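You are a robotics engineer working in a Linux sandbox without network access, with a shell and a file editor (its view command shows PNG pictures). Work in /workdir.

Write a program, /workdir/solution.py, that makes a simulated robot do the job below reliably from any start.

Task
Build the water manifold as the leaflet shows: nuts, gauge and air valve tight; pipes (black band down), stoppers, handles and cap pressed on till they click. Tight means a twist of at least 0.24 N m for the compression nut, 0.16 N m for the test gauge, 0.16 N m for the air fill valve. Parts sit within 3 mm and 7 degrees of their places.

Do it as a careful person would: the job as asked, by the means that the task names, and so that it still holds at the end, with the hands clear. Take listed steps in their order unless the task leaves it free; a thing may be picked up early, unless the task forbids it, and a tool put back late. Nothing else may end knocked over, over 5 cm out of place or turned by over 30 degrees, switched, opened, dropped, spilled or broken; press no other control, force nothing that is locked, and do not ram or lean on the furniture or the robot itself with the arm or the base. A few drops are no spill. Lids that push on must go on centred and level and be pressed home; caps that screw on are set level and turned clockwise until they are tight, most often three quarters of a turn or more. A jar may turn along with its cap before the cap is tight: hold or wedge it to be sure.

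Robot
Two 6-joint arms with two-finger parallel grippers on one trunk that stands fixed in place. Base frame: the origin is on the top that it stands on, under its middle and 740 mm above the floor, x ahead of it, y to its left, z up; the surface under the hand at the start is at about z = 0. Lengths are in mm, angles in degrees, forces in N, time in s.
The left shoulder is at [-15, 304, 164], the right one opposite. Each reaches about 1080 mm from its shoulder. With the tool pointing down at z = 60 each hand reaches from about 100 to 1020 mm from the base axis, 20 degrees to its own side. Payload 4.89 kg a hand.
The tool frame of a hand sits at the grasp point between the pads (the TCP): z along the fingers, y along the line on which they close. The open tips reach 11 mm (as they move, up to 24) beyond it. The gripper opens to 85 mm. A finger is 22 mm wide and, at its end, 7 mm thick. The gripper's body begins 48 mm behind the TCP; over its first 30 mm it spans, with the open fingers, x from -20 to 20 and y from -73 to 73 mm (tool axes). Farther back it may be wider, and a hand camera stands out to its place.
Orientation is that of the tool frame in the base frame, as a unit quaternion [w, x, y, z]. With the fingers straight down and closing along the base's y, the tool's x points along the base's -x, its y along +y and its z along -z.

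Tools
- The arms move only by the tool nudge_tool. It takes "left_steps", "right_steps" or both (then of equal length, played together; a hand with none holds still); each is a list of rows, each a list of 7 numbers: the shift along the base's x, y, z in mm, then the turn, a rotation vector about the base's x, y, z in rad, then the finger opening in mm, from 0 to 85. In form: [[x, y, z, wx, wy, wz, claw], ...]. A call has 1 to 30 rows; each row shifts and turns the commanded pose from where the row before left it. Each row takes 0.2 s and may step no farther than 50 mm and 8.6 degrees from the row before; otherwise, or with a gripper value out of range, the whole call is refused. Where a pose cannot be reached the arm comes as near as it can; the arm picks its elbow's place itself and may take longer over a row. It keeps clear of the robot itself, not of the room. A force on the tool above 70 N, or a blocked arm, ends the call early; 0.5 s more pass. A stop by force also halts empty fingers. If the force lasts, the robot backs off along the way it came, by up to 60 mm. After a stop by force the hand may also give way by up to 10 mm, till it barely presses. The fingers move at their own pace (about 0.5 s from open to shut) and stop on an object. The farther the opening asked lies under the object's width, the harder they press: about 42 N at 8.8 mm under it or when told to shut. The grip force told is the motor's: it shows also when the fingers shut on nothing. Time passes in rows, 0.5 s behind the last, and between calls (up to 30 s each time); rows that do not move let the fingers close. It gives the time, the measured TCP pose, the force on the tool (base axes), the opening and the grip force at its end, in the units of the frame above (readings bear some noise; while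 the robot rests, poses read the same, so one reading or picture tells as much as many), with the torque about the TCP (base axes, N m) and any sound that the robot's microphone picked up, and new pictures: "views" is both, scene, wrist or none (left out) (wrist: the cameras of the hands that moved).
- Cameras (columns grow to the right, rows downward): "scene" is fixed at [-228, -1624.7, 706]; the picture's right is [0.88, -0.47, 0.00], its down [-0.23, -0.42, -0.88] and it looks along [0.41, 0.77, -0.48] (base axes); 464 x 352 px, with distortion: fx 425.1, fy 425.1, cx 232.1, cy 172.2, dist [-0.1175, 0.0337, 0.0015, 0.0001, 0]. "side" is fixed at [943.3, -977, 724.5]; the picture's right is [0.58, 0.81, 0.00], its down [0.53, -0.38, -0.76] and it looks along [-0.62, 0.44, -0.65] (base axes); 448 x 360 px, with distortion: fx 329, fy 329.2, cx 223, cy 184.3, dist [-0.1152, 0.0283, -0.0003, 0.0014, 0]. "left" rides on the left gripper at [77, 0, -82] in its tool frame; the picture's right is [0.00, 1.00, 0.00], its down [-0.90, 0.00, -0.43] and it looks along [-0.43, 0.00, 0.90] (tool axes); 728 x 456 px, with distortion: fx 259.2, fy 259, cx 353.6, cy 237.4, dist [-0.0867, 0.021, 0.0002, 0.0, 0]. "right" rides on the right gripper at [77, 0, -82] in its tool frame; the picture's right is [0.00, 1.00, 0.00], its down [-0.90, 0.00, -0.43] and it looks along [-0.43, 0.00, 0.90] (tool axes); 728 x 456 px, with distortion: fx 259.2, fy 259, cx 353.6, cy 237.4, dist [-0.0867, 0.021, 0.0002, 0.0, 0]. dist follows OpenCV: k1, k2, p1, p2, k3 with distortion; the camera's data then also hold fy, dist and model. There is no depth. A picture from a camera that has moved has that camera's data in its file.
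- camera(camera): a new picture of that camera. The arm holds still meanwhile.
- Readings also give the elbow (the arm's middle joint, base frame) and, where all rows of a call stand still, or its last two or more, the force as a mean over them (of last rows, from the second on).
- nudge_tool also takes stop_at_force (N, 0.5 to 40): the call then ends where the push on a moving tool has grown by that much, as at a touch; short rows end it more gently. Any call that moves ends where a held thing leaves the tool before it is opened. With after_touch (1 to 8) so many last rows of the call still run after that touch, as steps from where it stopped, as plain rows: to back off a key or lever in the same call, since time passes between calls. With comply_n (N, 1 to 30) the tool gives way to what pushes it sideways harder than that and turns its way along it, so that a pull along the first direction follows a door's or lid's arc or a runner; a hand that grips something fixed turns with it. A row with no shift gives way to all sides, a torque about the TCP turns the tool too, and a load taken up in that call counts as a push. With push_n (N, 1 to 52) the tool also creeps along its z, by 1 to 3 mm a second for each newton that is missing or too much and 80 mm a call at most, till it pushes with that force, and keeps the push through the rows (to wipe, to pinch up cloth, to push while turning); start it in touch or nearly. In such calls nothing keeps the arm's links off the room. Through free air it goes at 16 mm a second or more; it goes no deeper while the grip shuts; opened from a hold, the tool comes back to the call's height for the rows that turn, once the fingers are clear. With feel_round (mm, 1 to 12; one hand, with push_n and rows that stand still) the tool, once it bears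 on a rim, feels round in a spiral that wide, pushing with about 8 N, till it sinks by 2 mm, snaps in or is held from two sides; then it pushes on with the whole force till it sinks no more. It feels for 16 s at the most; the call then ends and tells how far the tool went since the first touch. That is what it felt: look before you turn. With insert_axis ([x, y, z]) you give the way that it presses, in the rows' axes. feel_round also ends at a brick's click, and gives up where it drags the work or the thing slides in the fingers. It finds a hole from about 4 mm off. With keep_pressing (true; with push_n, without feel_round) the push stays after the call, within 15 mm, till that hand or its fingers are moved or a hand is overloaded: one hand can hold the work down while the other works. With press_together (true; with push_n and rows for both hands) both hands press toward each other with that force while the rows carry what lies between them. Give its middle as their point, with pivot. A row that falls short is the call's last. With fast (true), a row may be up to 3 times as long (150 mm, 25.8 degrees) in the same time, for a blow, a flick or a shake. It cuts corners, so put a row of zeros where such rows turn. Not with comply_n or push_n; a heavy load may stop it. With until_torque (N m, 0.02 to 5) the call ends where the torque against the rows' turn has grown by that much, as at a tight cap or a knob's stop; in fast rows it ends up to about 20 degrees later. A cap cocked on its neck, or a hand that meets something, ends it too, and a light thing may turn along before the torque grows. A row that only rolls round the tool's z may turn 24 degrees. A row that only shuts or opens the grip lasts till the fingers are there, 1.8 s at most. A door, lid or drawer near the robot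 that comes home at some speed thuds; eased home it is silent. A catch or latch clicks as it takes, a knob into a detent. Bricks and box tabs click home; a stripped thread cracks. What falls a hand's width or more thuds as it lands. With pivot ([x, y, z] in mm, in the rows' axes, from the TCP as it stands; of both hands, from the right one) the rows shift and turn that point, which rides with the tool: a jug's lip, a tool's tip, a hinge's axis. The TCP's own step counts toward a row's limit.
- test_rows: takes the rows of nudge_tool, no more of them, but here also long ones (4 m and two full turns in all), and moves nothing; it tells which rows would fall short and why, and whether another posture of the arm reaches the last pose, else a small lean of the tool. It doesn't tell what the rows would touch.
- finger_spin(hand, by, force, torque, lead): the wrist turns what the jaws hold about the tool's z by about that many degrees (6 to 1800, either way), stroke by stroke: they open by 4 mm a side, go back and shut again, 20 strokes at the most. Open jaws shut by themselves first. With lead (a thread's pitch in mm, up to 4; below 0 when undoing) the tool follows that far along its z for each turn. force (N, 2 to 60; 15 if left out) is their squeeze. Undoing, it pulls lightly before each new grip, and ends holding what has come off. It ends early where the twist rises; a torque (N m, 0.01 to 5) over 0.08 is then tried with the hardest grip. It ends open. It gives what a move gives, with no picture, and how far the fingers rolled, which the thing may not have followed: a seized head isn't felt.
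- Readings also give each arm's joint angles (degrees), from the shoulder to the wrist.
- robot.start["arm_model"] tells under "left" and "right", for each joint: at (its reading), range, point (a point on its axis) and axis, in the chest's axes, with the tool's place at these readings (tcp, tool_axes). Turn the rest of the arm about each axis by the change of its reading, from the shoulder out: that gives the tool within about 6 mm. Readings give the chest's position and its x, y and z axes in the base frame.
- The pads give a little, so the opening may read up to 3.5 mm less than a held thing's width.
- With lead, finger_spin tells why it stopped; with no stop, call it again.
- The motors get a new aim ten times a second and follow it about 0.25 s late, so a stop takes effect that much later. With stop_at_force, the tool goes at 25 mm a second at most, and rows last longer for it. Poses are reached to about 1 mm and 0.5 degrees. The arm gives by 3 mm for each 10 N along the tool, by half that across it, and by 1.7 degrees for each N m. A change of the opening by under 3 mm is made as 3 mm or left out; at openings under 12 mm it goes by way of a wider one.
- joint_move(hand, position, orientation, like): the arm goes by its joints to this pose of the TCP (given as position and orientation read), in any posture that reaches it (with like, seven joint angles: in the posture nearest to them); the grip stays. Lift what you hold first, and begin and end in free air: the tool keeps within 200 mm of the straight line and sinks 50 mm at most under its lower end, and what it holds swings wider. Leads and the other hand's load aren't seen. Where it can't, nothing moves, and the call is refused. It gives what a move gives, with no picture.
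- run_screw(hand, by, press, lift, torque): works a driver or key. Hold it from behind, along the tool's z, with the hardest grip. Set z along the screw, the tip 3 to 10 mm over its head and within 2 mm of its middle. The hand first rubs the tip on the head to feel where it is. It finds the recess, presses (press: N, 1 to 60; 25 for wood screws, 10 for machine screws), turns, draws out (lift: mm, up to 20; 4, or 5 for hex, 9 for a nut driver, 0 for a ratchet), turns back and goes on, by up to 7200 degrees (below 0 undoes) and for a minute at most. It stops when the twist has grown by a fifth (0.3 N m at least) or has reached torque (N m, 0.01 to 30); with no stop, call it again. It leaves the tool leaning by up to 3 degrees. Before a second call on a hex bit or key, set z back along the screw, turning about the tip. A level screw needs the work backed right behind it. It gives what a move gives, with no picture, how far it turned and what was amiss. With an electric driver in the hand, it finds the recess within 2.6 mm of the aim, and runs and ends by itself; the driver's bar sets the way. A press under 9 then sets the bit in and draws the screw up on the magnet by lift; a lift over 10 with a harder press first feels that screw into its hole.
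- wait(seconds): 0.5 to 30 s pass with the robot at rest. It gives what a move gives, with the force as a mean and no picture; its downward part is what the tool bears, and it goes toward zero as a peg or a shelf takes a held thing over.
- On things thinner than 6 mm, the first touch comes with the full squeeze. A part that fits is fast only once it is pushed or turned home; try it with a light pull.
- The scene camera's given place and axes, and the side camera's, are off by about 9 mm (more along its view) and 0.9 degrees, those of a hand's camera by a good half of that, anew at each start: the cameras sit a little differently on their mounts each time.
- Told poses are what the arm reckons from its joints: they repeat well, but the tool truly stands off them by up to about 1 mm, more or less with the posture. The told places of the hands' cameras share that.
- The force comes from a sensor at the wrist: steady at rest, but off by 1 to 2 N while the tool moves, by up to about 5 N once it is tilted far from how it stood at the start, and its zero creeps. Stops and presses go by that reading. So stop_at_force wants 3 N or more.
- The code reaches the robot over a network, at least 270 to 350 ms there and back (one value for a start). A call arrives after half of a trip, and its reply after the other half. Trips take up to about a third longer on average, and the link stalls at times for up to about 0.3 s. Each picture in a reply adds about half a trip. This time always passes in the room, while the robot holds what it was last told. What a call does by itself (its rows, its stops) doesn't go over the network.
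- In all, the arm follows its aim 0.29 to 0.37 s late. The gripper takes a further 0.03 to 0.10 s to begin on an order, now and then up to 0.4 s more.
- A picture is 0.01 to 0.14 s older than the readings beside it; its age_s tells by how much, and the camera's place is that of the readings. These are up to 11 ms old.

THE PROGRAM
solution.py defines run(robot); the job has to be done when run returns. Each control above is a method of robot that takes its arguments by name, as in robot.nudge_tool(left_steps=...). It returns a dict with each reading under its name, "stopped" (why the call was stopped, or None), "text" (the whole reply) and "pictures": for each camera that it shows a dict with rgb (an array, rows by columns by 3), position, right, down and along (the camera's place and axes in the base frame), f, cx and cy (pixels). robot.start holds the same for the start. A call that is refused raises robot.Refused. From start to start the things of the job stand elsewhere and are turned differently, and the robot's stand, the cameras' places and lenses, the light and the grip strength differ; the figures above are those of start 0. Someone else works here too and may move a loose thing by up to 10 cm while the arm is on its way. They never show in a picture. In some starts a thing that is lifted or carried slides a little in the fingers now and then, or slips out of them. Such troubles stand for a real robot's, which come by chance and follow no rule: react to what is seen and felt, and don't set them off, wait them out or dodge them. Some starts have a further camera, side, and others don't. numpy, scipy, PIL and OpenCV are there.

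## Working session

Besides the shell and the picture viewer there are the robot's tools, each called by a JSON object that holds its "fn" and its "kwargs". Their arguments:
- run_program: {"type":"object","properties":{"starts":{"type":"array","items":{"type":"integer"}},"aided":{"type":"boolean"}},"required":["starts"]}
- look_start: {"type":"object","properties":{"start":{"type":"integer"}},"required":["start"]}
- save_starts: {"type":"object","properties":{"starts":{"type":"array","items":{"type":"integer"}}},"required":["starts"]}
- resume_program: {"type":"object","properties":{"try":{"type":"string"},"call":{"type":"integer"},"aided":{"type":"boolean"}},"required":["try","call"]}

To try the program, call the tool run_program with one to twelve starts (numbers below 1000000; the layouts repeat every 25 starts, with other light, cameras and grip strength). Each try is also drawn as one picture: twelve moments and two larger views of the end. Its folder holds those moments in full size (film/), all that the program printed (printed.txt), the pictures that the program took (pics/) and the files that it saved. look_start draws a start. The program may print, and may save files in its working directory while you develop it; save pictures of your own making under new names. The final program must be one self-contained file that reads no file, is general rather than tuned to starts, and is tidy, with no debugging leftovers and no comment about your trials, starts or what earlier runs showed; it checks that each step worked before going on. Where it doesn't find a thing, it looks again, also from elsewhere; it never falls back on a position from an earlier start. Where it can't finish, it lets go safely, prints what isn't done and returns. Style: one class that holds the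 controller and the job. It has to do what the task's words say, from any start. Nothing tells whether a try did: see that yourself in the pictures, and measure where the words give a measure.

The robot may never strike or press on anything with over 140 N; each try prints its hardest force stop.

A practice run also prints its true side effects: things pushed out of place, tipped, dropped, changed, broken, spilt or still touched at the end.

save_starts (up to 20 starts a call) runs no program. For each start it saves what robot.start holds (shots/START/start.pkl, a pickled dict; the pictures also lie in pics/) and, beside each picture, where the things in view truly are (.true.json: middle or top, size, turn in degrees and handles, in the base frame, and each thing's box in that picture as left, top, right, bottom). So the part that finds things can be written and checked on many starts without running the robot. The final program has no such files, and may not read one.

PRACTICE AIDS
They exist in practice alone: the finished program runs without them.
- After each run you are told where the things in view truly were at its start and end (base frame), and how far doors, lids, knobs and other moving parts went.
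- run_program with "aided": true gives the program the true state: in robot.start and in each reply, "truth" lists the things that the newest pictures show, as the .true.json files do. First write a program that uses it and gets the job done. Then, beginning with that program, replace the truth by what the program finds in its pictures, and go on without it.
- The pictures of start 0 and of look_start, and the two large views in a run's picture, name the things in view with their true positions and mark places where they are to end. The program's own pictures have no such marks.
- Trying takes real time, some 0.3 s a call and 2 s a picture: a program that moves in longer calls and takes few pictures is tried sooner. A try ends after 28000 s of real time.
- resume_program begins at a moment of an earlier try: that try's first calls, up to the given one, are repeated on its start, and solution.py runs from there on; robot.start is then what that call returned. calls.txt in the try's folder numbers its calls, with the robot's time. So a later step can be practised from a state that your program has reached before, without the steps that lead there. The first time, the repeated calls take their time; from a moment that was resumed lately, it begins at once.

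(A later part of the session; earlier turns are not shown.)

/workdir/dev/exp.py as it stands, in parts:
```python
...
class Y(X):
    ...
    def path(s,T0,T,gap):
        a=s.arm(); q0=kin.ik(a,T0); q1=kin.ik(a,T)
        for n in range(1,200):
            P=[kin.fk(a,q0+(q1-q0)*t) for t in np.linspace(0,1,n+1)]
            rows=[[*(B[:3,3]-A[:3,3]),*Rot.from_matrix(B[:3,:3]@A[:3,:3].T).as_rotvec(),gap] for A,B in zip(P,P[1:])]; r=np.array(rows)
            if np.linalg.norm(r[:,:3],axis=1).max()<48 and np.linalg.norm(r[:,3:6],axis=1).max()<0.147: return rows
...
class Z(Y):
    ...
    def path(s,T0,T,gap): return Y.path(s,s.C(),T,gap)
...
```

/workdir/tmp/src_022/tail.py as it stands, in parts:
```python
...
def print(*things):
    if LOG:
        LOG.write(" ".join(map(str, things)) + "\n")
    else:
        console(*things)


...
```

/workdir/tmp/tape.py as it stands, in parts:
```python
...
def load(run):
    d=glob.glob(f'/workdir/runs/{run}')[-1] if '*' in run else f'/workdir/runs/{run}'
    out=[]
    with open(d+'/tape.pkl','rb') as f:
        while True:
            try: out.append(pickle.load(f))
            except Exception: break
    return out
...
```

{"fn": "run_program", "kwargs": {"starts": [438,439,440,441,442,443,444,445,446,447,448,449], "aided": false}}

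```text
start 438: the program ran to its end; ended at 1836 s after 667 calls; force stops 0; side effects: none; picture: runs/022_start438/film.png
truly, at the start (base frame, mm): water manifold middle [230.0, -33.0, 42.0], turned -84.0 degrees; compression ring middle [121.0, -264.0, 5.0], turned 101.0 degrees; compression ring middle [270.0, -465.0, 5.0], turned -20.0 degrees; compression ring middle [164.0, -400.0, 5.0], turned -14.0 degrees; red pex pipe middle [275.0, 243.0, 53.0], turned -82.0 degrees; compression nut middle [116.0, -158.0, 11.0], turned -22.0 degrees; pipe stopper middle [83.0, 106.0, 11.0], turned -3.0 degrees; red valve handle middle [21.0, -162.0, 7.0], turned -42.0 degrees; white pex pipe middle [282.0, 194.0, 53.0], turned -82.0 degrees; compression nut middle [251.0, -348.0, 11.0], turned -17.0 degrees; pipe stopper middle [287.0, 360.0, 11.0], turned 44.0 degrees; white valve handle middle [379.0, -102.0, 7.0], turned 20.0 degrees; blue pex pipe middle [269.0, 293.0, 53.0], turned -82.0 degrees; compression nut middle [174.0, -303.0, 11.0], turned 43.0 degrees; pipe stopper middle [408.0, 86.0, 11.0], turned 33.0 degrees; blue valve handle middle [351.0, -388.0, 7.0], turned 4.0 degrees
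truly, at the end (base frame, mm): water manifold middle [230.0, -33.0, 42.0], turned -84.0 degrees; red pex pipe middle [235.0, 33.0, 113.0], turned -122.0 degrees; compression nut middle [242.0, -31.0, 70.0], turned 139.0 degrees; pipe stopper middle [235.0, 33.0, 158.0], turned 107.0 degrees; red valve handle middle [190.0, 28.0, 60.0], turned 96.0 degrees; white pex pipe middle [242.0, -31.0, 113.0], turned -95.0 degrees; compression nut middle [235.0, 33.0, 70.0], turned 135.0 degrees; pipe stopper middle [242.0, -31.0, 158.0], turned -69.0 degrees; white valve handle middle [197.0, -36.0, 60.0], turned 96.0 degrees; blue pex pipe middle [249.0, -96.0, 113.0], turned -79.0 degrees; compression nut middle [249.0, -96.0, 70.0], turned -127.0 degrees; pipe stopper middle [249.0, -96.0, 158.0], turned 161.0 degrees; blue valve handle middle [204.0, -101.0, 60.0], turned -84.0 degrees; test gauge middle [257.0, -166.0, 77.0], turned -131.0 degrees; air fill valve middle [228.0, 98.0, 76.0], turned -174.0 degrees; valve dust cap middle [228.0, 98.0, 93.0], turned 99.0 degrees
Done: white pipe.
Done: red pipe.
Done: blue pipe.
Done: white ring.
Done: red ring.
Done: blue ring.
Done: white nut.
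Done: red nut.
Done: blue nut.
Done: white stopper.
Done: red stopper.
Done: blue stopper.
Done: white handle.
Done: red handle.
Done: blue handle.
Done: valve.
Done: cap.
Done: gauge.

start 439: the program ran to its end; ended at 1525 s after 570 calls; force stops 0; side effects: none; picture: runs/022_start439/film.png
truly, at the start (base frame, mm): water manifold middle [321.0, -81.0, 42.0], turned -87.0 degrees; compression ring middle [425.0, -360.0, 5.0], turned 81.0 degrees; compression ring middle [159.0, -235.0, 5.0], turned -131.0 degrees; compression ring middle [136.0, -290.0, 5.0], turned 168.0 degrees; red pex pipe middle [389.0, 211.0, 53.0], turned -97.0 degrees; compression nut middle [470.0, -470.0, 11.0], turned -179.0 degrees; pipe stopper middle [262.0, 226.0, 11.0], turned -35.0 degrees; red valve handle middle [363.0, -363.0, 7.0], turned 22.0 degrees; white pex pipe middle [383.0, 161.0, 53.0], turned -97.0 degrees; compression nut middle [436.0, -187.0, 11.0], turned -117.0 degrees; pipe stopper middle [418.0, 18.0, 11.0], turned -90.0 degrees; white valve handle middle [274.0, -505.0, 7.0], turned 5.0 degrees; blue pex pipe middle [396.0, 260.0, 53.0], turned -97.0 degrees; compression nut middle [281.0, -414.0, 11.0], turned -84.0 degrees; pipe stopper middle [397.0, 323.0, 11.0], turned 172.0 degrees; blue valve handle middle [453.0, -265.0, 7.0], turned -38.0 degrees
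truly, at the end (base frame, mm): water manifold middle [320.0, -81.0, 42.0], turned -87.0 degrees; compression ring middle [333.0, -81.0, 72.0], turned 94.0 degrees; compression ring middle [330.0, -16.0, 72.0], turned -80.0 degrees; compression ring middle [336.0, -146.0, 72.0], turned 122.0 degrees; red pex pipe middle [330.0, -16.0, 113.0], turned -134.0 degrees; compression nut middle [330.0, -16.0, 70.0], turned 34.0 degrees; pipe stopper middle [330.0, -16.0, 158.0], turned 172.0 degrees; red valve handle middle [285.0, -18.0, 60.0], turned 93.0 degrees; white pex pipe middle [333.0, -81.0, 113.0], turned -110.0 degrees; compression nut middle [333.0, -81.0, 70.0], turned 47.0 degrees; pipe stopper middle [333.0, -81.0, 158.0], turned -102.0 degrees; white valve handle middle [288.0, -83.0, 60.0], turned 93.0 degrees; blue pex pipe middle [336.0, -146.0, 113.0], turned -80.0 degrees; compression nut middle [336.0, -146.0, 70.0], turned 73.0 degrees; pipe stopper middle [336.0, -146.0, 158.0], turned 178.0 degrees; blue valve handle middle [291.0, -148.0, 60.0], turned -87.0 degrees
Done: white pipe.
Done: red pipe.
Done: blue pipe.
Done: white ring.
Done: red ring.
Done: blue ring.
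Done: white nut.
Done: red nut.
Done: blue nut.
Done: white stopper.
Done: red stopper.
Done: blue stopper.
Done: white handle.
Done: red handle.
Done: blue handle.
Done: valve.
Done: cap.
Done: gauge.

start 440: the program ran to its end; ended at 2086 s after 740 calls; force stops 0; side effects: none; picture: runs/022_start440/film.png
truly, at the start (base frame, mm): water manifold middle [181.0, -208.0, 42.0], turned -8.0 degrees; compression ring middle [442.0, -365.0, 5.0], turned 59.0 degrees; compression ring middle [331.0, -465.0, 5.0], turned 120.0 degrees; compression ring middle [429.0, -632.0, 5.0], turned 90.0 degrees; red pex pipe middle [349.0, 108.0, 53.0], turned -120.0 degrees; compression nut middle [220.0, -440.0, 11.0], turned -112.0 degrees; pipe stopper middle [203.0, 159.0, 11.0], turned -27.0 degrees; red valve handle middle [223.0, -538.0, 7.0], turned -80.0 degrees; white pex pipe middle [324.0, 64.0, 53.0], turned -120.0 degrees; compression nut middle [386.0, -410.0, 11.0], turned 41.0 degrees; pipe stopper middle [136.0, -68.0, 11.0], turned 130.0 degrees; white valve handle middle [154.0, -545.0, 7.0], turned 131.0 degrees; blue pex pipe middle [374.0, 151.0, 53.0], turned -120.0 degrees; compression nut middle [281.0, -406.0, 11.0], turned -58.0 degrees; pipe stopper middle [471.0, 119.0, 11.0], turned 131.0 degrees; blue valve handle middle [296.0, -519.0, 7.0], turned -124.0 degrees
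truly, at the end (base frame, mm): water manifold middle [179.0, -207.0, 42.0], turned -8.0 degrees; compression ring middle [117.0, -185.0, 72.0], turned 127.0 degrees; compression ring middle [246.0, -203.0, 72.0], turned -68.0 degrees; red pex pipe middle [116.0, -186.0, 113.0], turned -96.0 degrees; compression nut middle [245.0, -203.0, 70.0], turned 28.0 degrees; pipe stopper middle [181.0, -194.0, 158.0], turned -19.0 degrees; red valve handle middle [110.0, -230.0, 60.0], turned 172.0 degrees; white pex pipe middle [181.0, -194.0, 113.0], turned -96.0 degrees; compression nut middle [181.0, -194.0, 70.0], turned -163.0 degrees; pipe stopper middle [116.0, -186.0, 158.0], turned -161.0 degrees; white valve handle middle [175.0, -239.0, 60.0], turned -7.0 degrees; blue pex pipe middle [245.0, -203.0, 113.0], turned -81.0 degrees; compression nut middle [116.0, -186.0, 70.0], turned 66.0 degrees; pipe stopper middle [245.0, -203.0, 158.0], turned 168.0 degrees; blue valve handle middle [239.0, -247.0, 60.0], turned -8.0 degrees; test gauge middle [315.0, -212.0, 77.0], turned 155.0 degrees
Done: white pipe.
Done: red pipe.
Done: blue pipe.
Done: white ring.
Done: red ring.
Done: blue ring.
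Done: white nut.
Done: red nut.
Done: blue nut.
Done: white stopper.
Done: red stopper.
Done: blue stopper.
Done: white handle.
Done: red handle.
Done: blue handle.
Done: valve.
Done: cap.
Done: gauge.

start 441: the program ran to its end; ended at 1492 s after 568 calls; force stops 0; side effects: none; picture: runs/022_start441/film.png
truly, at the start (base frame, mm): water manifold middle [237.0, -1.0, 42.0], turned -66.0 degrees; compression ring middle [176.0, -222.0, 5.0], turned -98.0 degrees; compression ring middle [224.0, -286.0, 5.0], turned 105.0 degrees; compression ring middle [284.0, -267.0, 5.0], turned 123.0 degrees; red pex pipe middle [363.0, 329.0, 53.0], turned -102.0 degrees; compression nut middle [170.0, -305.0, 11.0], turned -130.0 degrees; pipe stopper middle [465.0, 325.0, 11.0], turned -53.0 degrees; red valve handle middle [423.0, 42.0, 7.0], turned -40.0 degrees; white pex pipe middle [352.0, 280.0, 53.0], turned -102.0 degrees; compression nut middle [223.0, -412.0, 11.0], turned 26.0 degrees; pipe stopper middle [417.0, 376.0, 10.0], turned -90.0 degrees; white valve handle middle [365.0, -278.0, 7.0], turned -28.0 degrees; blue pex pipe middle [373.0, 377.0, 53.0], turned -102.0 degrees; compression nut middle [502.0, -291.0, 11.0], turned -91.0 degrees; pipe stopper middle [153.0, 206.0, 11.0], turned -30.0 degrees; blue valve handle middle [415.0, -14.0, 7.0], turned 36.0 degrees
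truly, at the end (base frame, mm): water manifold middle [235.0, -1.0, 42.0], turned -65.0 degrees; compression ring middle [219.0, 63.0, 72.0], turned -15.0 degrees; compression ring middle [273.0, -55.0, 72.0], turned 162.0 degrees; compression ring middle [246.0, 4.0, 72.0], turned 158.0 degrees; red pex pipe middle [219.0, 64.0, 113.0], turned -138.0 degrees; compression nut middle [273.0, -55.0, 70.0], turned 80.0 degrees; pipe stopper middle [219.0, 64.0, 158.0], turned -151.0 degrees; red valve handle middle [178.0, 45.0, 60.0], turned 115.0 degrees; white pex pipe middle [246.0, 4.0, 113.0], turned -68.0 degrees; compression nut middle [219.0, 64.0, 70.0], turned -171.0 degrees; pipe stopper middle [246.0, 4.0, 158.0], turned -17.0 degrees; white valve handle middle [205.0, -14.0, 60.0], turned 114.0 degrees; blue pex pipe middle [273.0, -55.0, 113.0], turned -45.0 degrees; compression nut middle [246.0, 4.0, 70.0], turned 49.0 degrees; pipe stopper middle [273.0, -55.0, 158.0], turned -84.0 degrees; blue valve handle middle [232.0, -73.0, 60.0], turned 115.0 degrees
Done: white pipe.
Done: red pipe.
Done: blue pipe.
Done: white ring.
Done: red ring.
Done: blue ring.
Done: white nut.
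Done: red nut.
Done: blue nut.
Done: white stopper.
Done: red stopper.
Done: blue stopper.
Done: white handle.
Done: red handle.
Done: blue handle.
Done: valve.
Done: cap.
Done: gauge.

start 442: the program ran to its end; ended at 2108 s after 750 calls; force stops 0; side effects: none; picture: runs/022_start442/film.png
truly, at the start (base frame, mm): water manifold middle [277.0, -90.0, 42.0], turned -90.0 degrees; compression ring middle [456.0, -128.0, 5.0], turned 20.0 degrees; compression ring middle [356.0, -527.0, 5.0], turned -162.0 degrees; compression ring middle [295.0, -334.0, 5.0], turned -114.0 degrees; red pex pipe middle [302.0, 242.0, 53.0], turned -94.0 degrees; compression nut middle [136.0, -156.0, 11.0], turned 141.0 degrees; pipe stopper middle [224.0, 338.0, 11.0], turned 85.0 degrees; red valve handle middle [116.0, -275.0, 7.0], turned -32.0 degrees; white pex pipe middle [299.0, 192.0, 53.0], turned -94.0 degrees; compression nut middle [324.0, -427.0, 11.0], turned -2.0 degrees; pipe stopper middle [362.0, -78.0, 11.0], turned -123.0 degrees; white valve handle middle [423.0, -480.0, 7.0], turned 151.0 degrees; blue pex pipe middle [306.0, 292.0, 53.0], turned -94.0 degrees; compression nut middle [208.0, -419.0, 11.0], turned 119.0 degrees; pipe stopper middle [393.0, 290.0, 11.0], turned 33.0 degrees; blue valve handle middle [223.0, -503.0, 7.0], turned -20.0 degrees
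truly, at the end (base frame, mm): water manifold middle [277.0, -89.0, 42.0], turned -90.0 degrees; red pex pipe middle [290.0, -24.0, 113.0], turned -139.0 degrees; compression nut middle [290.0, -89.0, 70.0], turned -121.0 degrees; pipe stopper middle [290.0, -154.0, 158.0], turned -170.0 degrees; red valve handle middle [245.0, -24.0, 60.0], turned 90.0 degrees; white pex pipe middle [290.0, -89.0, 113.0], turned -108.0 degrees; compression nut middle [290.0, -24.0, 70.0], turned 117.0 degrees; pipe stopper middle [290.0, -24.0, 158.0], turned -90.0 degrees; white valve handle middle [245.0, -89.0, 60.0], turned 90.0 degrees; blue pex pipe middle [290.0, -154.0, 113.0], turned -175.0 degrees; compression nut middle [290.0, -154.0, 70.0], turned 172.0 degrees; pipe stopper middle [290.0, -89.0, 158.0], turned -83.0 degrees; blue valve handle middle [245.0, -154.0, 60.0], turned 90.0 degrees; test gauge middle [290.0, -224.0, 77.0], turned 124.0 degrees; air fill valve middle [290.0, 41.0, 76.0], turned 91.0 degrees; valve dust cap middle [290.0, 41.0, 93.0], turned -88.0 degrees
Done: white pipe.
Done: red pipe.
Done: blue pipe.
Done: white ring.
Done: red ring.
Done: blue ring.
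Done: white nut.
Done: red nut.
Done: blue nut.
Done: white stopper.
Done: red stopper.
Done: blue stopper.
Done: white handle.
Done: red handle.
Done: blue handle.
Done: valve.
Done: cap.
Done: gauge.

start 443: the program ran to its end; ended at 1681 s after 600 calls; force stops 0; side effects: none; picture: runs/022_start443/film.png
truly, at the start (base frame, mm): water manifold middle [162.0, -125.0, 42.0], turned -178.0 degrees; compression ring middle [363.0, -509.0, 5.0], turned 108.0 degrees; compression ring middle [372.0, -110.0, 5.0], turned -26.0 degrees; compression ring middle [216.0, -231.0, 5.0], turned -105.0 degrees; red pex pipe middle [392.0, 87.0, 53.0], turned -87.0 degrees; compression nut middle [106.0, -288.0, 11.0], turned -27.0 degrees; pipe stopper middle [465.0, 139.0, 11.0], turned 104.0 degrees; red valve handle middle [367.0, -566.0, 7.0], turned 8.0 degrees; white pex pipe middle [395.0, 37.0, 53.0], turned -87.0 degrees; compression nut middle [343.0, -288.0, 11.0], turned 106.0 degrees; pipe stopper middle [437.0, -98.0, 11.0], turned 133.0 degrees; white valve handle middle [476.0, -252.0, 7.0], turned 157.0 degrees; blue pex pipe middle [389.0, 137.0, 53.0], turned -87.0 degrees; compression nut middle [174.0, -513.0, 11.0], turned 10.0 degrees; pipe stopper middle [282.0, -211.0, 11.0], turned 90.0 degrees; blue valve handle middle [510.0, -485.0, 7.0], turned -139.0 degrees
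truly, at the end (base frame, mm): water manifold middle [158.0, -126.0, 42.0], turned -178.0 degrees; compression ring middle [223.0, -136.0, 72.0], turned 108.0 degrees; compression ring middle [158.0, -139.0, 72.0], turned -44.0 degrees; compression ring middle [94.0, -141.0, 72.0], turned -106.0 degrees; red pex pipe middle [224.0, -136.0, 113.0], turned -85.0 degrees; compression nut middle [94.0, -140.0, 70.0], turned -172.0 degrees; pipe stopper middle [159.0, -138.0, 158.0], turned 122.0 degrees; red valve handle middle [222.0, -91.0, 60.0], turned 2.0 degrees; white pex pipe middle [159.0, -138.0, 113.0], turned -63.0 degrees; compression nut middle [159.0, -138.0, 70.0], turned -96.0 degrees; pipe stopper middle [224.0, -136.0, 158.0], turned 106.0 degrees; white valve handle middle [157.0, -93.0, 60.0], turned 2.0 degrees; blue pex pipe middle [94.0, -140.0, 113.0], turned -132.0 degrees; compression nut middle [224.0, -136.0, 70.0], turned 118.0 degrees; pipe stopper middle [94.0, -140.0, 158.0], turned 46.0 degrees; blue valve handle middle [92.0, -95.0, 60.0], turned 1.0 degrees
Done: white pipe.
Done: red pipe.
Done: blue pipe.
Done: white ring.
Done: red ring.
Done: blue ring.
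Done: white nut.
Done: red nut.
Done: blue nut.
Done: white stopper.
Done: red stopper.
Done: blue stopper.
Done: white handle.
Done: red handle.
Done: blue handle.
Done: valve.
Done: cap.
Done: gauge.

start 444: the program ran to its end; ended at 1463 s after 554 calls; force stops 0; side effects: none; picture: runs/022_start444/film.png
truly, at the start (base frame, mm): water manifold middle [274.0, -39.0, 42.0], turned -90.0 degrees; compression ring middle [393.0, -233.0, 5.0], turned 86.0 degrees; compression ring middle [430.0, -186.0, 5.0], turned -1.0 degrees; compression ring middle [376.0, -83.0, 5.0], turned 8.0 degrees; red pex pipe middle [321.0, 254.0, 53.0], turned -118.0 degrees; compression nut middle [429.0, -85.0, 11.0], turned -106.0 degrees; pipe stopper middle [306.0, 423.0, 11.0], turned -85.0 degrees; red valve handle middle [204.0, -251.0, 7.0], turned 146.0 degrees; white pex pipe middle [297.0, 210.0, 53.0], turned -118.0 degrees; compression nut middle [109.0, -267.0, 11.0], turned -132.0 degrees; pipe stopper middle [134.0, 178.0, 11.0], turned -129.0 degrees; white valve handle middle [345.0, -340.0, 7.0], turned -126.0 degrees; blue pex pipe middle [344.0, 298.0, 53.0], turned -118.0 degrees; compression nut middle [115.0, -194.0, 11.0], turned -59.0 degrees; pipe stopper middle [474.0, 309.0, 11.0], turned -62.0 degrees; blue valve handle middle [112.0, 19.0, 7.0], turned -118.0 degrees
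truly, at the end (base frame, mm): water manifold middle [275.0, -40.0, 42.0], turned -90.0 degrees; compression ring middle [288.0, -105.0, 72.0], turned 110.0 degrees; compression ring middle [287.0, 25.0, 72.0], turned 17.0 degrees; compression ring middle [288.0, -41.0, 72.0], turned 35.0 degrees; red pex pipe middle [287.0, 25.0, 113.0], turned -100.0 degrees; compression nut middle [287.0, -40.0, 70.0], turned 55.0 degrees; pipe stopper middle [288.0, -105.0, 158.0], turned 175.0 degrees; red valve handle middle [242.0, 25.0, 60.0], turned 90.0 degrees; white pex pipe middle [287.0, -40.0, 113.0], turned -102.0 degrees; compression nut middle [288.0, -105.0, 70.0], turned 10.0 degrees; pipe stopper middle [287.0, -40.0, 158.0], turned 166.0 degrees; white valve handle middle [242.0, -40.0, 60.0], turned 90.0 degrees; blue pex pipe middle [288.0, -105.0, 113.0], turned -102.0 degrees; compression nut middle [287.0, 25.0, 70.0], turned 115.0 degrees; pipe stopper middle [287.0, 25.0, 158.0], turned -175.0 degrees; blue valve handle middle [243.0, -105.0, 60.0], turned 90.0 degrees
Done: white pipe.
Done: red pipe.
Done: blue pipe.
Done: white ring.
Done: red ring.
Done: blue ring.
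Done: white nut.
Done: red nut.
Done: blue nut.
Done: white stopper.
Done: red stopper.
Done: blue stopper.
Done: white handle.
Done: red handle.
Done: blue handle.
Done: valve.
Done: cap.
Done: gauge.

start 445: the program ran to its end; ended at 1662 s after 623 calls; force stops 0; side effects: none; picture: runs/022_start445/film.png
truly, at the start (base frame, mm): water manifold middle [277.0, -90.0, 42.0], turned -90.0 degrees; compression ring middle [121.0, -268.0, 5.0], turned -133.0 degrees; compression ring middle [233.0, -479.0, 5.0], turned -93.0 degrees; compression ring middle [136.0, -190.0, 5.0], turned 170.0 degrees; red pex pipe middle [300.0, 219.0, 53.0], turned -88.0 degrees; compression nut middle [448.0, -184.0, 11.0], turned -156.0 degrees; pipe stopper middle [451.0, 135.0, 11.0], turned 42.0 degrees; red valve handle middle [400.0, -125.0, 7.0], turned -158.0 degrees; white pex pipe middle [301.0, 169.0, 53.0], turned -88.0 degrees; compression nut middle [323.0, -359.0, 11.0], turned 91.0 degrees; pipe stopper middle [144.0, -67.0, 11.0], turned 154.0 degrees; white valve handle middle [73.0, -110.0, 7.0], turned -108.0 degrees; blue pex pipe middle [298.0, 269.0, 53.0], turned -88.0 degrees; compression nut middle [182.0, -287.0, 11.0], turned 60.0 degrees; pipe stopper middle [378.0, 286.0, 11.0], turned 69.0 degrees; blue valve handle middle [317.0, -304.0, 7.0], turned -111.0 degrees
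truly, at the end (base frame, mm): water manifold middle [277.0, -88.0, 42.0], turned -89.0 degrees; compression ring middle [290.0, -153.0, 72.0], turned -122.0 degrees; red pex pipe middle [288.0, -23.0, 113.0], turned -123.0 degrees; compression nut middle [288.0, -23.0, 70.0], turned -2.0 degrees; pipe stopper middle [290.0, -153.0, 158.0], turned -78.0 degrees; red valve handle middle [243.0, -23.0, 60.0], turned 90.0 degrees; white pex pipe middle [289.0, -88.0, 113.0], turned -93.0 degrees; compression nut middle [289.0, -88.0, 70.0], turned -137.0 degrees; pipe stopper middle [288.0, -23.0, 158.0], turned 169.0 degrees; white valve handle middle [244.0, -88.0, 60.0], turned 90.0 degrees; blue pex pipe middle [290.0, -153.0, 113.0], turned -175.0 degrees; compression nut middle [290.0, -153.0, 70.0], turned -125.0 degrees; pipe stopper middle [289.0, -88.0, 158.0], turned 151.0 degrees; blue valve handle middle [245.0, -153.0, 60.0], turned 91.0 degrees; test gauge middle [290.0, -223.0, 77.0], turned 67.0 degrees; air fill valve middle [288.0, 42.0, 76.0], turned 152.0 degrees
Done: white pipe.
Done: red pipe.
Done: blue pipe.
Done: white ring.
Done: red ring.
Done: blue ring.
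Done: white nut.
Done: red nut.
Done: blue nut.
Done: white stopper.
Done: red stopper.
Done: blue stopper.
Done: white handle.
Done: red handle.
Done: blue handle.
Done: valve.
Done: cap.
Done: gauge.

start 446: the program ran to its end; ended at 1631 s after 621 calls; force stops 0; side effects: none; picture: runs/022_start446/film.png
truly, at the start (base frame, mm): water manifold middle [253.0, -34.0, 42.0], turned -2.0 degrees; compression ring middle [452.0, -38.0, 5.0], turned -2.0 degrees; compression ring middle [310.0, -482.0, 5.0], turned 47.0 degrees; compression ring middle [319.0, -203.0, 5.0], turned 109.0 degrees; red pex pipe middle [322.0, 200.0, 53.0], turned -89.0 degrees; compression nut middle [192.0, -347.0, 11.0], turned -47.0 degrees; red valve handle middle [407.0, -511.0, 7.0], turned 101.0 degrees; white pex pipe middle [322.0, 150.0, 53.0], turned -89.0 degrees; compression nut middle [421.0, -452.0, 11.0], turned -92.0 degrees; pipe stopper middle [431.0, 166.0, 11.0], turned 47.0 degrees; white valve handle middle [455.0, -165.0, 7.0], turned -36.0 degrees; blue pex pipe middle [321.0, 250.0, 53.0], turned -89.0 degrees; compression nut middle [60.0, -131.0, 11.0], turned -97.0 degrees; pipe stopper middle [144.0, 197.0, 11.0], turned 23.0 degrees; blue valve handle middle [177.0, -218.0, 7.0], turned 44.0 degrees; test gauge middle [383.0, -159.0, 22.0], turned 74.0 degrees
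truly, at the end (base frame, mm): water manifold middle [248.0, -34.0, 42.0], turned -1.0 degrees; compression ring middle [313.0, -23.0, 72.0], turned -158.0 degrees; red pex pipe middle [183.0, -21.0, 113.0], turned -66.0 degrees; compression nut middle [313.0, -23.0, 70.0], turned 100.0 degrees; pipe stopper middle [248.0, -22.0, 158.0], turned -90.0 degrees; red valve handle middle [182.0, -66.0, 60.0], turned -1.0 degrees; white pex pipe middle [248.0, -22.0, 113.0], turned -88.0 degrees; compression nut middle [183.0, -21.0, 70.0], turned -169.0 degrees; pipe stopper middle [183.0, -21.0, 158.0], turned 108.0 degrees; white valve handle middle [247.0, -67.0, 60.0], turned -1.0 degrees; blue pex pipe middle [313.0, -23.0, 113.0], turned -137.0 degrees; compression nut middle [248.0, -22.0, 70.0], turned 49.0 degrees; pipe stopper middle [313.0, -23.0, 158.0], turned 92.0 degrees; blue valve handle middle [312.0, -68.0, 60.0], turned 179.0 degrees; test gauge middle [383.0, -24.0, 77.0], turned 117.0 degrees; air fill valve middle [118.0, -19.0, 76.0], turned 75.0 degrees
Done: white pipe.
Done: red pipe.
Done: blue pipe.
Done: white ring.
Done: red ring.
Done: blue ring.
Done: white nut.
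Done: red nut.
Done: blue nut.
Done: white stopper.
Done: red stopper.
Done: blue stopper.
Done: white handle.
Done: red handle.
Done: blue handle.
Done: valve.
Done: cap.
Done: gauge.

start 447: the program ran to its end; ended at 1521 s after 559 calls; force stops 0; side effects: none; picture: runs/022_start447/film.png
truly, at the start (base frame, mm): water manifold middle [278.0, 22.0, 42.0], turned 1.0 degrees; compression ring middle [391.0, -385.0, 5.0], turned -114.0 degrees; compression ring middle [367.0, -211.0, 5.0], turned -90.0 degrees; compression ring middle [346.0, -254.0, 5.0], turned 180.0 degrees; red pex pipe middle [408.0, 187.0, 53.0], turned -105.0 degrees; compression nut middle [86.0, -177.0, 11.0], turned -69.0 degrees; pipe stopper middle [365.0, 331.0, 11.0], turned -42.0 degrees; red valve handle middle [296.0, -426.0, 7.0], turned -33.0 degrees; white pex pipe middle [395.0, 138.0, 53.0], turned -105.0 degrees; compression nut middle [424.0, -290.0, 11.0], turned -100.0 degrees; pipe stopper middle [220.0, 300.0, 11.0], turned -91.0 degrees; white valve handle middle [183.0, -109.0, 7.0], turned 25.0 degrees; blue pex pipe middle [421.0, 235.0, 53.0], turned -105.0 degrees; compression nut middle [451.0, -168.0, 11.0], turned -30.0 degrees; pipe stopper middle [267.0, -141.0, 11.0], turned 161.0 degrees; blue valve handle middle [254.0, -205.0, 7.0], turned -94.0 degrees
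truly, at the end (base frame, mm): water manifold middle [275.0, 23.0, 42.0], turned 3.0 degrees; compression ring middle [340.0, 38.0, 72.0], turned -115.0 degrees; compression ring middle [210.0, 33.0, 72.0], turned 179.0 degrees; red pex pipe middle [209.0, 33.0, 113.0], turned -129.0 degrees; compression nut middle [339.0, 38.0, 70.0], turned -5.0 degrees; pipe stopper middle [209.0, 33.0, 158.0], turned -76.0 degrees; red valve handle middle [211.0, -12.0, 60.0], turned -178.0 degrees; white pex pipe middle [274.0, 35.0, 113.0], turned -86.0 degrees; compression nut middle [209.0, 33.0, 70.0], turned 42.0 degrees; pipe stopper middle [339.0, 38.0, 158.0], turned -140.0 degrees; white valve handle middle [276.0, -9.0, 60.0], turned -178.0 degrees; blue pex pipe middle [339.0, 38.0, 113.0], turned -73.0 degrees; compression nut middle [274.0, 35.0, 70.0], turned 103.0 degrees; pipe stopper middle [274.0, 35.0, 158.0], turned -178.0 degrees; blue valve handle middle [341.0, -7.0, 60.0], turned -178.0 degrees; test gauge middle [409.0, 42.0, 77.0], turned 126.0 degrees
Done: white pipe.
Done: red pipe.
Done: blue pipe.
Done: white ring.
Done: red ring.
Done: blue ring.
Done: white nut.
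Done: red nut.
Done: blue nut.
Done: white stopper.
Done: red stopper.
Done: blue stopper.
Done: white handle.
Done: red handle.
Done: blue handle.
Done: valve.
Done: cap.
Done: gauge.

start 448: the program ran to its end; ended at 1423 s after 548 calls; force stops 0; side effects: none; picture: runs/022_start448/film.png
truly, at the start (base frame, mm): water manifold middle [278.0, -90.0, 42.0], turned -90.0 degrees; compression ring middle [269.0, -512.0, 5.0], turned 74.0 degrees; compression ring middle [447.0, -483.0, 5.0], turned -76.0 degrees; compression ring middle [351.0, -294.0, 5.0], turned 125.0 degrees; red pex pipe middle [391.0, 180.0, 53.0], turned -97.0 degrees; compression nut middle [456.0, -256.0, 11.0], turned -38.0 degrees; pipe stopper middle [372.0, -67.0, 11.0], turned 135.0 degrees; red valve handle middle [526.0, -403.0, 7.0], turned -157.0 degrees; white pex pipe middle [385.0, 130.0, 53.0], turned -97.0 degrees; compression nut middle [448.0, -29.0, 11.0], turned 177.0 degrees; pipe stopper middle [220.0, 169.0, 11.0], turned -114.0 degrees; white valve handle middle [342.0, -435.0, 7.0], turned 21.0 degrees; blue pex pipe middle [398.0, 230.0, 53.0], turned -97.0 degrees; compression nut middle [321.0, -364.0, 11.0], turned -91.0 degrees; pipe stopper middle [406.0, 293.0, 11.0], turned -109.0 degrees; blue valve handle middle [156.0, -324.0, 7.0], turned 82.0 degrees
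truly, at the end (base frame, mm): water manifold middle [277.0, -89.0, 42.0], turned -90.0 degrees; compression ring middle [291.0, -154.0, 72.0], turned 122.0 degrees; compression ring middle [290.0, -24.0, 72.0], turned -78.0 degrees; compression ring middle [289.0, -89.0, 72.0], turned -179.0 degrees; red pex pipe middle [289.0, -24.0, 113.0], turned -128.0 degrees; compression nut middle [290.0, -154.0, 70.0], turned 134.0 degrees; pipe stopper middle [290.0, -89.0, 158.0], turned -180.0 degrees; red valve handle middle [244.0, -24.0, 60.0], turned 90.0 degrees; white pex pipe middle [290.0, -89.0, 113.0], turned -112.0 degrees; compression nut middle [290.0, -89.0, 70.0], turned -33.0 degrees; pipe stopper middle [289.0, -24.0, 158.0], turned 167.0 degrees; white valve handle middle [245.0, -89.0, 60.0], turned 90.0 degrees; blue pex pipe middle [290.0, -154.0, 113.0], turned -157.0 degrees; compression nut middle [289.0, -24.0, 70.0], turned 121.0 degrees; pipe stopper middle [290.0, -154.0, 158.0], turned 175.0 degrees; blue valve handle middle [245.0, -154.0, 60.0], turned 91.0 degrees
Done: white pipe.
Done: red pipe.
Done: blue pipe.
Done: white ring.
Done: red ring.
Done: blue ring.
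Done: white nut.
Done: red nut.
Done: blue nut.
Done: white stopper.
Done: red stopper.
Done: blue stopper.
Done: white handle.
Done: red handle.
Done: blue handle.
Done: valve.
Done: cap.
Done: gauge.

start 449: the program ran to its end; ended at 1493 s after 574 calls; force stops 0; side effects: none; picture: runs/022_start449/film.png
truly, at the start (base frame, mm): water manifold middle [282.0, 29.0, 42.0], turned -90.0 degrees; compression ring middle [182.0, 83.0, 5.0], turned -120.0 degrees; compression ring middle [485.0, -245.0, 5.0], turned 32.0 degrees; compression ring middle [399.0, -26.0, 5.0], turned -148.0 degrees; red pex pipe middle [316.0, 317.0, 53.0], turned -83.0 degrees; compression nut middle [78.0, -300.0, 11.0], turned 155.0 degrees; pipe stopper middle [423.0, 375.0, 11.0], turned -27.0 degrees; red valve handle middle [103.0, -140.0, 7.0], turned -129.0 degrees; white pex pipe middle [322.0, 268.0, 53.0], turned -83.0 degrees; compression nut middle [132.0, -209.0, 11.0], turned -53.0 degrees; pipe stopper middle [351.0, 425.0, 11.0], turned -22.0 degrees; white valve handle middle [324.0, -191.0, 7.0], turned -133.0 degrees; blue pex pipe middle [310.0, 367.0, 53.0], turned -83.0 degrees; compression nut middle [495.0, -364.0, 11.0], turned 129.0 degrees; pipe stopper middle [380.0, 171.0, 11.0], turned 0.0 degrees; blue valve handle middle [372.0, -354.0, 7.0], turned 56.0 degrees
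truly, at the end (base frame, mm): water manifold middle [281.0, 27.0, 42.0], turned -89.0 degrees; compression ring middle [293.0, 92.0, 72.0], turned -151.0 degrees; compression ring middle [294.0, -38.0, 72.0], turned 57.0 degrees; compression ring middle [293.0, 27.0, 72.0], turned -120.0 degrees; red pex pipe middle [293.0, 92.0, 113.0], turned -124.0 degrees; compression nut middle [294.0, -38.0, 70.0], turned 163.0 degrees; pipe stopper middle [294.0, 27.0, 158.0], turned -153.0 degrees; red valve handle middle [248.0, 91.0, 60.0], turned 90.0 degrees; white pex pipe middle [294.0, 27.0, 113.0], turned -101.0 degrees; compression nut middle [293.0, 92.0, 70.0], turned 140.0 degrees; pipe stopper middle [294.0, -38.0, 158.0], turned -100.0 degrees; white valve handle middle [249.0, 26.0, 60.0], turned 90.0 degrees; blue pex pipe middle [294.0, -38.0, 113.0], turned -49.0 degrees; compression nut middle [294.0, 27.0, 70.0], turned -93.0 degrees; pipe stopper middle [293.0, 92.0, 158.0], turned -169.0 degrees; blue valve handle middle [249.0, -39.0, 60.0], turned 92.0 degrees
Done: white pipe.
Done: red pipe.
Done: blue pipe.
Done: white ring.
Done: red ring.
Done: blue ring.
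Done: white nut.
Done: red nut.
Done: blue nut.
Done: white stopper.
Done: red stopper.
Done: blue stopper.
Done: white handle.
Done: red handle.
Done: blue handle.
Done: valve.
Done: cap.
Done: gauge.
```

```bash
cd /workdir; cmp solution.py tmp/final_022.py && echo same; ls runs/022_start439 runs/022_start439/film; python - <<'E'
import cv2,glob
for f in sorted(glob.glob('runs/022_start439/film/*')):
    im=cv2.imread(f); print(f, None if im is None else im.shape)
E
ls runs/022_start439/pics | tail -6; cat $(ls runs/022_start439/pics/*.json | tail -1)
```

```text
same
runs/022_start439:
calls.txt
film
film.png
pics
printed.txt
solution.py

runs/022_start439/film:
00_0s.png
01_51s.png
02_94s.png
03_152s.png
04_239s.png
05_368s.png
06_508s.png
07_704s.png
08_872s.png
09_1095s.png
10_1280s.png
11_1525s.png
runs/022_start439/film/00_0s.png (400, 640, 3)
runs/022_start439/film/01_51s.png (400, 640, 3)
runs/022_start439/film/02_94s.png (400, 640, 3)
runs/022_start439/film/03_152s.png (400, 640, 3)
runs/022_start439/film/04_239s.png (400, 640, 3)
runs/022_start439/film/05_368s.png (400, 640, 3)
runs/022_start439/film/06_508s.png (400, 640, 3)
runs/022_start439/film/07_704s.png (400, 640, 3)
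runs/022_start439/film/08_872s.png (400, 640, 3)
runs/022_start439/film/09_1095s.png (400, 640, 3)
runs/022_start439/film/10_1280s.png (400, 640, 3)
runs/022_start439/film/11_1525s.png (400, 640, 3)
593_left.json
593_left.png
599_left.json
599_left.png
604_left.json
604_left.png
{"position": [333.9, -141.8, 267.5], "right": [0.996, 0.0887, 0.0052], "down": [0.0781, -0.9024, 0.4238], "along": [0.0423, -0.4216, -0.9058], "f": 259.2, "cx": 353.6, "cy": 237.4, "fy": 259.0, "dist": [-0.0867, 0.021, 0.0002, 0.0, 0], "model": "radial", "age_s": 0.02}
```

View /workdir/runs/022_start439/film.png

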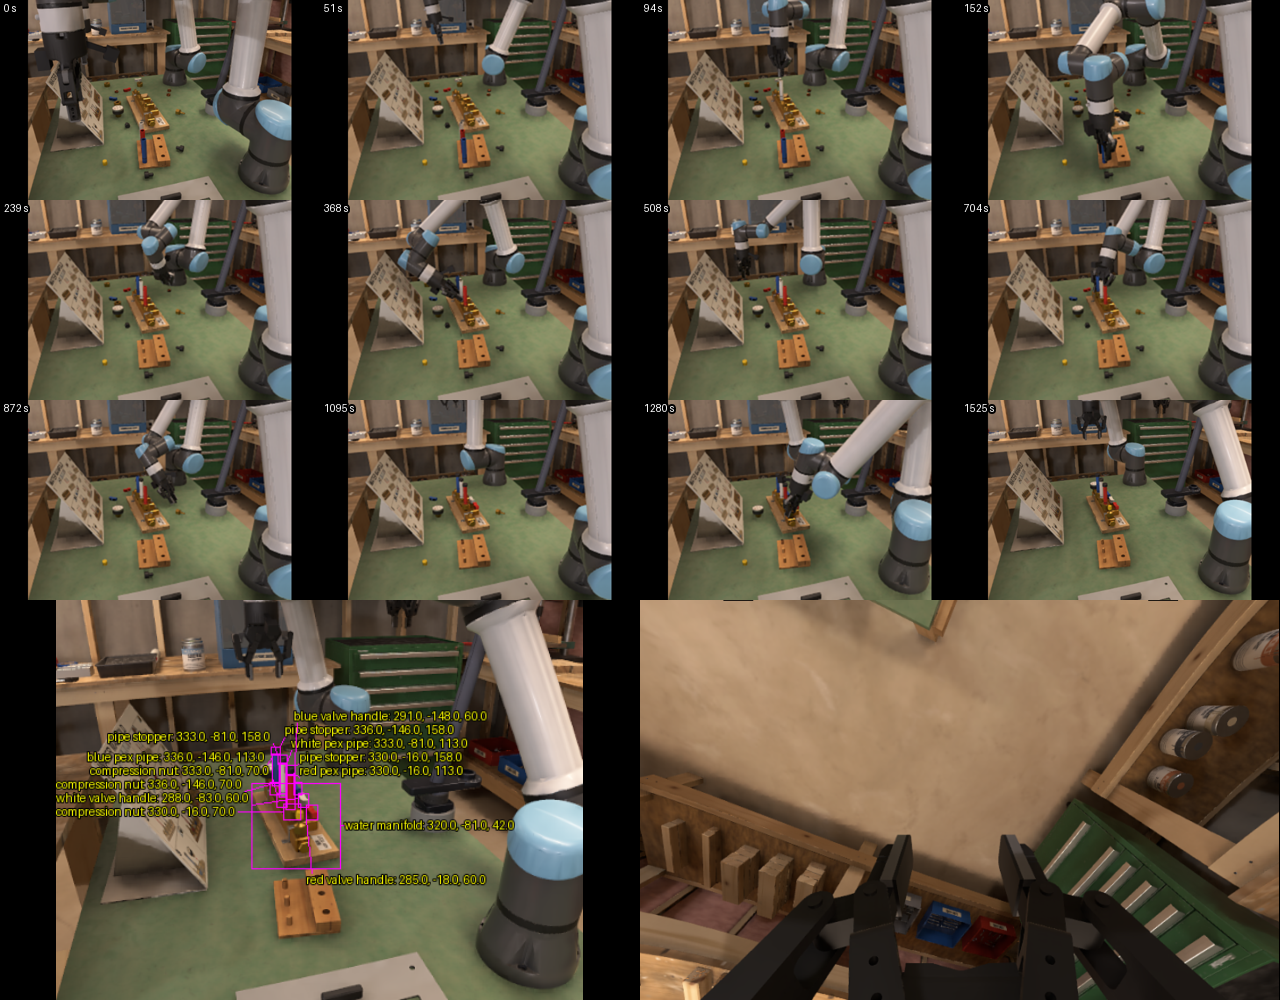

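```bash
cd /workdir; cat > tmp/ends.py <<'E'
import cv2,glob,sys,numpy as np
ims=[]
for d in sorted(glob.glob(f'/workdir/runs/{sys.argv[1]}_*')):
    big=cv2.imread(d+'/film.png')[600:1000,:640].astype(int); m=(big[...,0]>200)&(big[...,2]>200)&(big[...,1]<70)
    ys,xs=np.nonzero(m); im=cv2.imread(sorted(glob.glob(d+'/film/*.png'))[-1])
    cx,cy=(np.percentile(xs,5)+np.percentile(xs,95))/2,(np.percentile(ys,5)+np.percentile(ys,95))/2
    x0,y0=int(np.clip(cx-80,0,480)),int(np.clip(cy-70,0,260))
    c=cv2.resize(im[y0:y0+140,x0:x0+160],None,fx=3,fy=3,interpolation=cv2.INTER_CUBIC); c=(255*(c/255)**0.75).astype(np.uint8)
    cv2.putText(c,d[-3:],(4,22),0,0.7,(255,255,255),2); ims.append(c)
ims+=[ims[0]*0]*(-len(ims)%4)
cv2.imwrite('/workdir/tmp/ends_%s.png'%sys.argv[1],np.vstack([np.hstack(ims[i:i+4]) for i in range(0,len(ims),4)]))
E
python tmp/ends.py 022
```

```text
(no output)
```

View /workdir/tmp/ends_022.png

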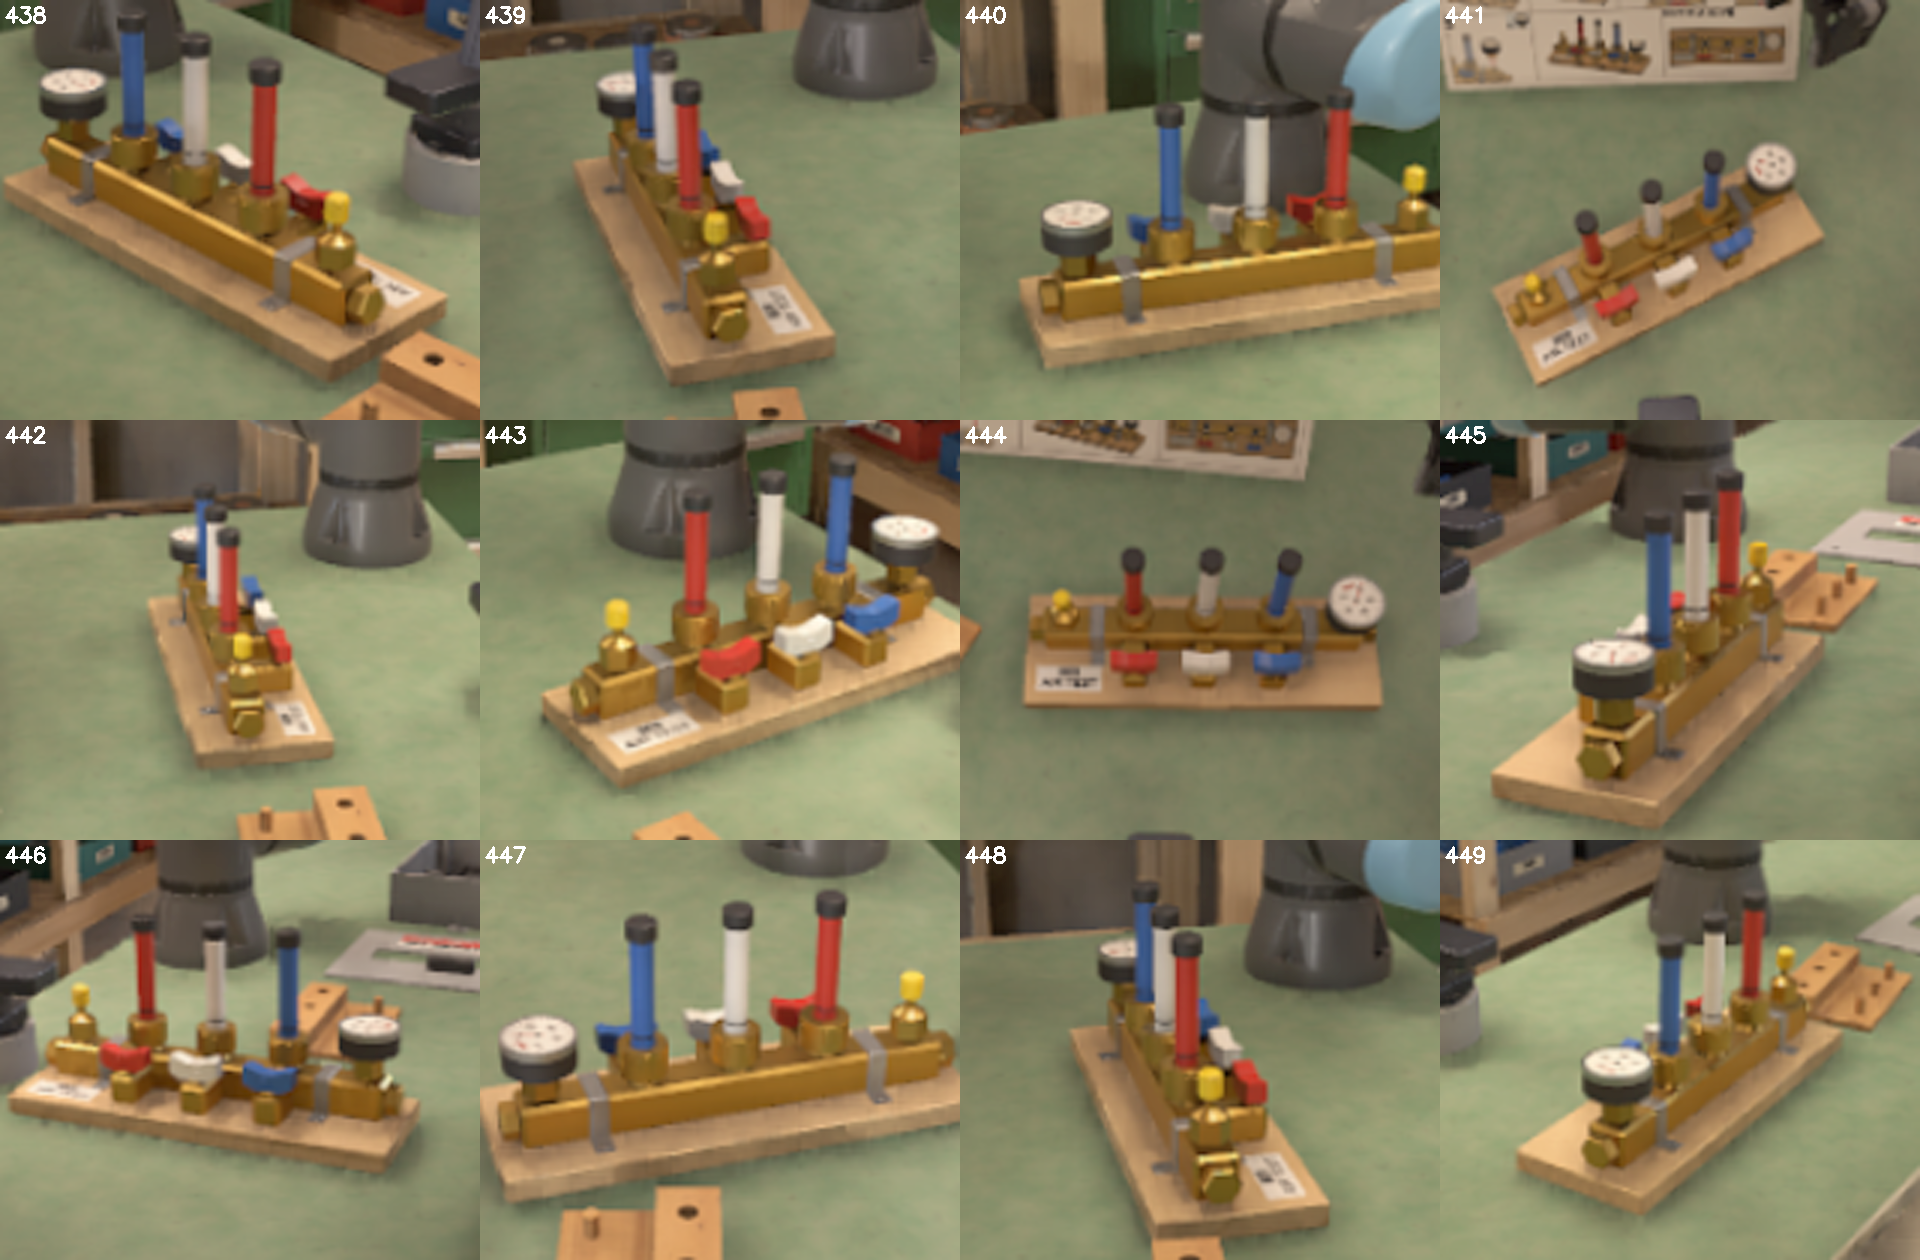

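```bash
cd /workdir; cat > tmp/long.py <<'E'
import glob,sys,json,numpy as np,os
for d in sorted(glob.glob(f'/workdir/runs/{sys.argv[1]}_*')):
    C=[l.split() for l in open(d+'/calls.txt') if l[0].isdigit()]
    cams=[(int(c[0]),float(c[1])) for c in C if c[3]=='camera']
    runs=[]; cur=[cams[0]]
    for a in cams[1:]:
        if a[0]-cur[-1][0]<=3: cur.append(a)
        else: runs.append(cur); cur=[a]
    runs.append(cur)
    print(d[-3:],len(C),'pics',len(cams),len(glob.glob(d+'/pics/*.png')),' '.join(f'#{r[0][0]}-{r[-1][0]}({len(r)})@{r[0][1]:.0f}s' for r in runs if len(r)>=3))
E
python tmp/long.py 022
```

```text
438 667 pics 82 86 #5-22(9)@11s #427-436(5)@1107s #518-527(5)@1383s #584-593(5)@1588s #604-611(4)@1638s #621-628(4)@1683s
439 570 pics 62 66 #5-22(9)@12s #427-436(5)@1110s
440 740 pics 87 91 #5-22(9)@15s #136-143(4)@298s #448-457(5)@1185s #584-592(5)@1632s #629-642(7)@1755s
441 568 pics 58 62 #5-22(9)@11s
442 750 pics 121 125 #5-42(19)@12s #361-406(22)@949s #488-499(6)@1366s #604-610(4)@1690s #621-627(4)@1734s #638-644(4)@1777s #654-660(4)@1820s #671-677(4)@1864s #687-693(4)@1908s #704-710(4)@1952s
443 600 pics 65 69 #6-31(13)@15s #402-411(5)@1050s
444 554 pics 57 61 #5-22(9)@12s
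445 623 pics 71 75 #5-22(9)@13s #97-105(5)@217s #455-464(5)@1158s #508-517(5)@1296s
446 621 pics 62 66 #5-22(9)@11s #274-282(5)@661s
447 559 pics 63 67 #5-22(9)@12s #324-335(6)@840s #362-371(5)@955s
448 548 pics 60 64 #5-22(9)@12s #119-128(5)@269s
449 574 pics 60 64 #5-22(9)@10s
```

```bash
cd /workdir; cat > tmp/seq.py <<'E'
import glob,sys,json,numpy as np,os,cv2
run,a,b=sys.argv[1],int(sys.argv[2]),int(sys.argv[3]); d=f'/workdir/runs/{run}'
C=[l.split() for l in open(d+'/calls.txt') if l[0].isdigit()]
cams=[(int(c[0]),float(c[1])) for c in C if c[3]=='camera']
P=[p for p in sorted(glob.glob(d+'/pics/*.png'),key=lambda p:int(os.path.basename(p).split('_')[0])) if not os.path.basename(p).startswith('000')]
ims=[]
for (k,t),p in zip(cams,P):
    if a<=k<=b:
        im=cv2.resize(cv2.imread(p),(400,250),interpolation=cv2.INTER_AREA); j=json.load(open(p[:-3]+'json'))
        cv2.putText(im,f"{k} {t:.0f}s {os.path.basename(p)[4]} {np.round(j['position']).astype(int)}",(3,243),0,0.5,(0,255,255),1,cv2.LINE_AA); ims.append(im)
ims+=[ims[0]*0]*(-len(ims)%5)
cv2.imwrite(sys.argv[4],np.vstack([np.hstack(ims[i:i+5]) for i in range(0,len(ims),5)]))
E
python tmp/seq.py 022_start442 590 750 tmp/s442.png; python tmp/seq.py 022_start438 560 667 tmp/s438.png
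```

```text
(no output)
```

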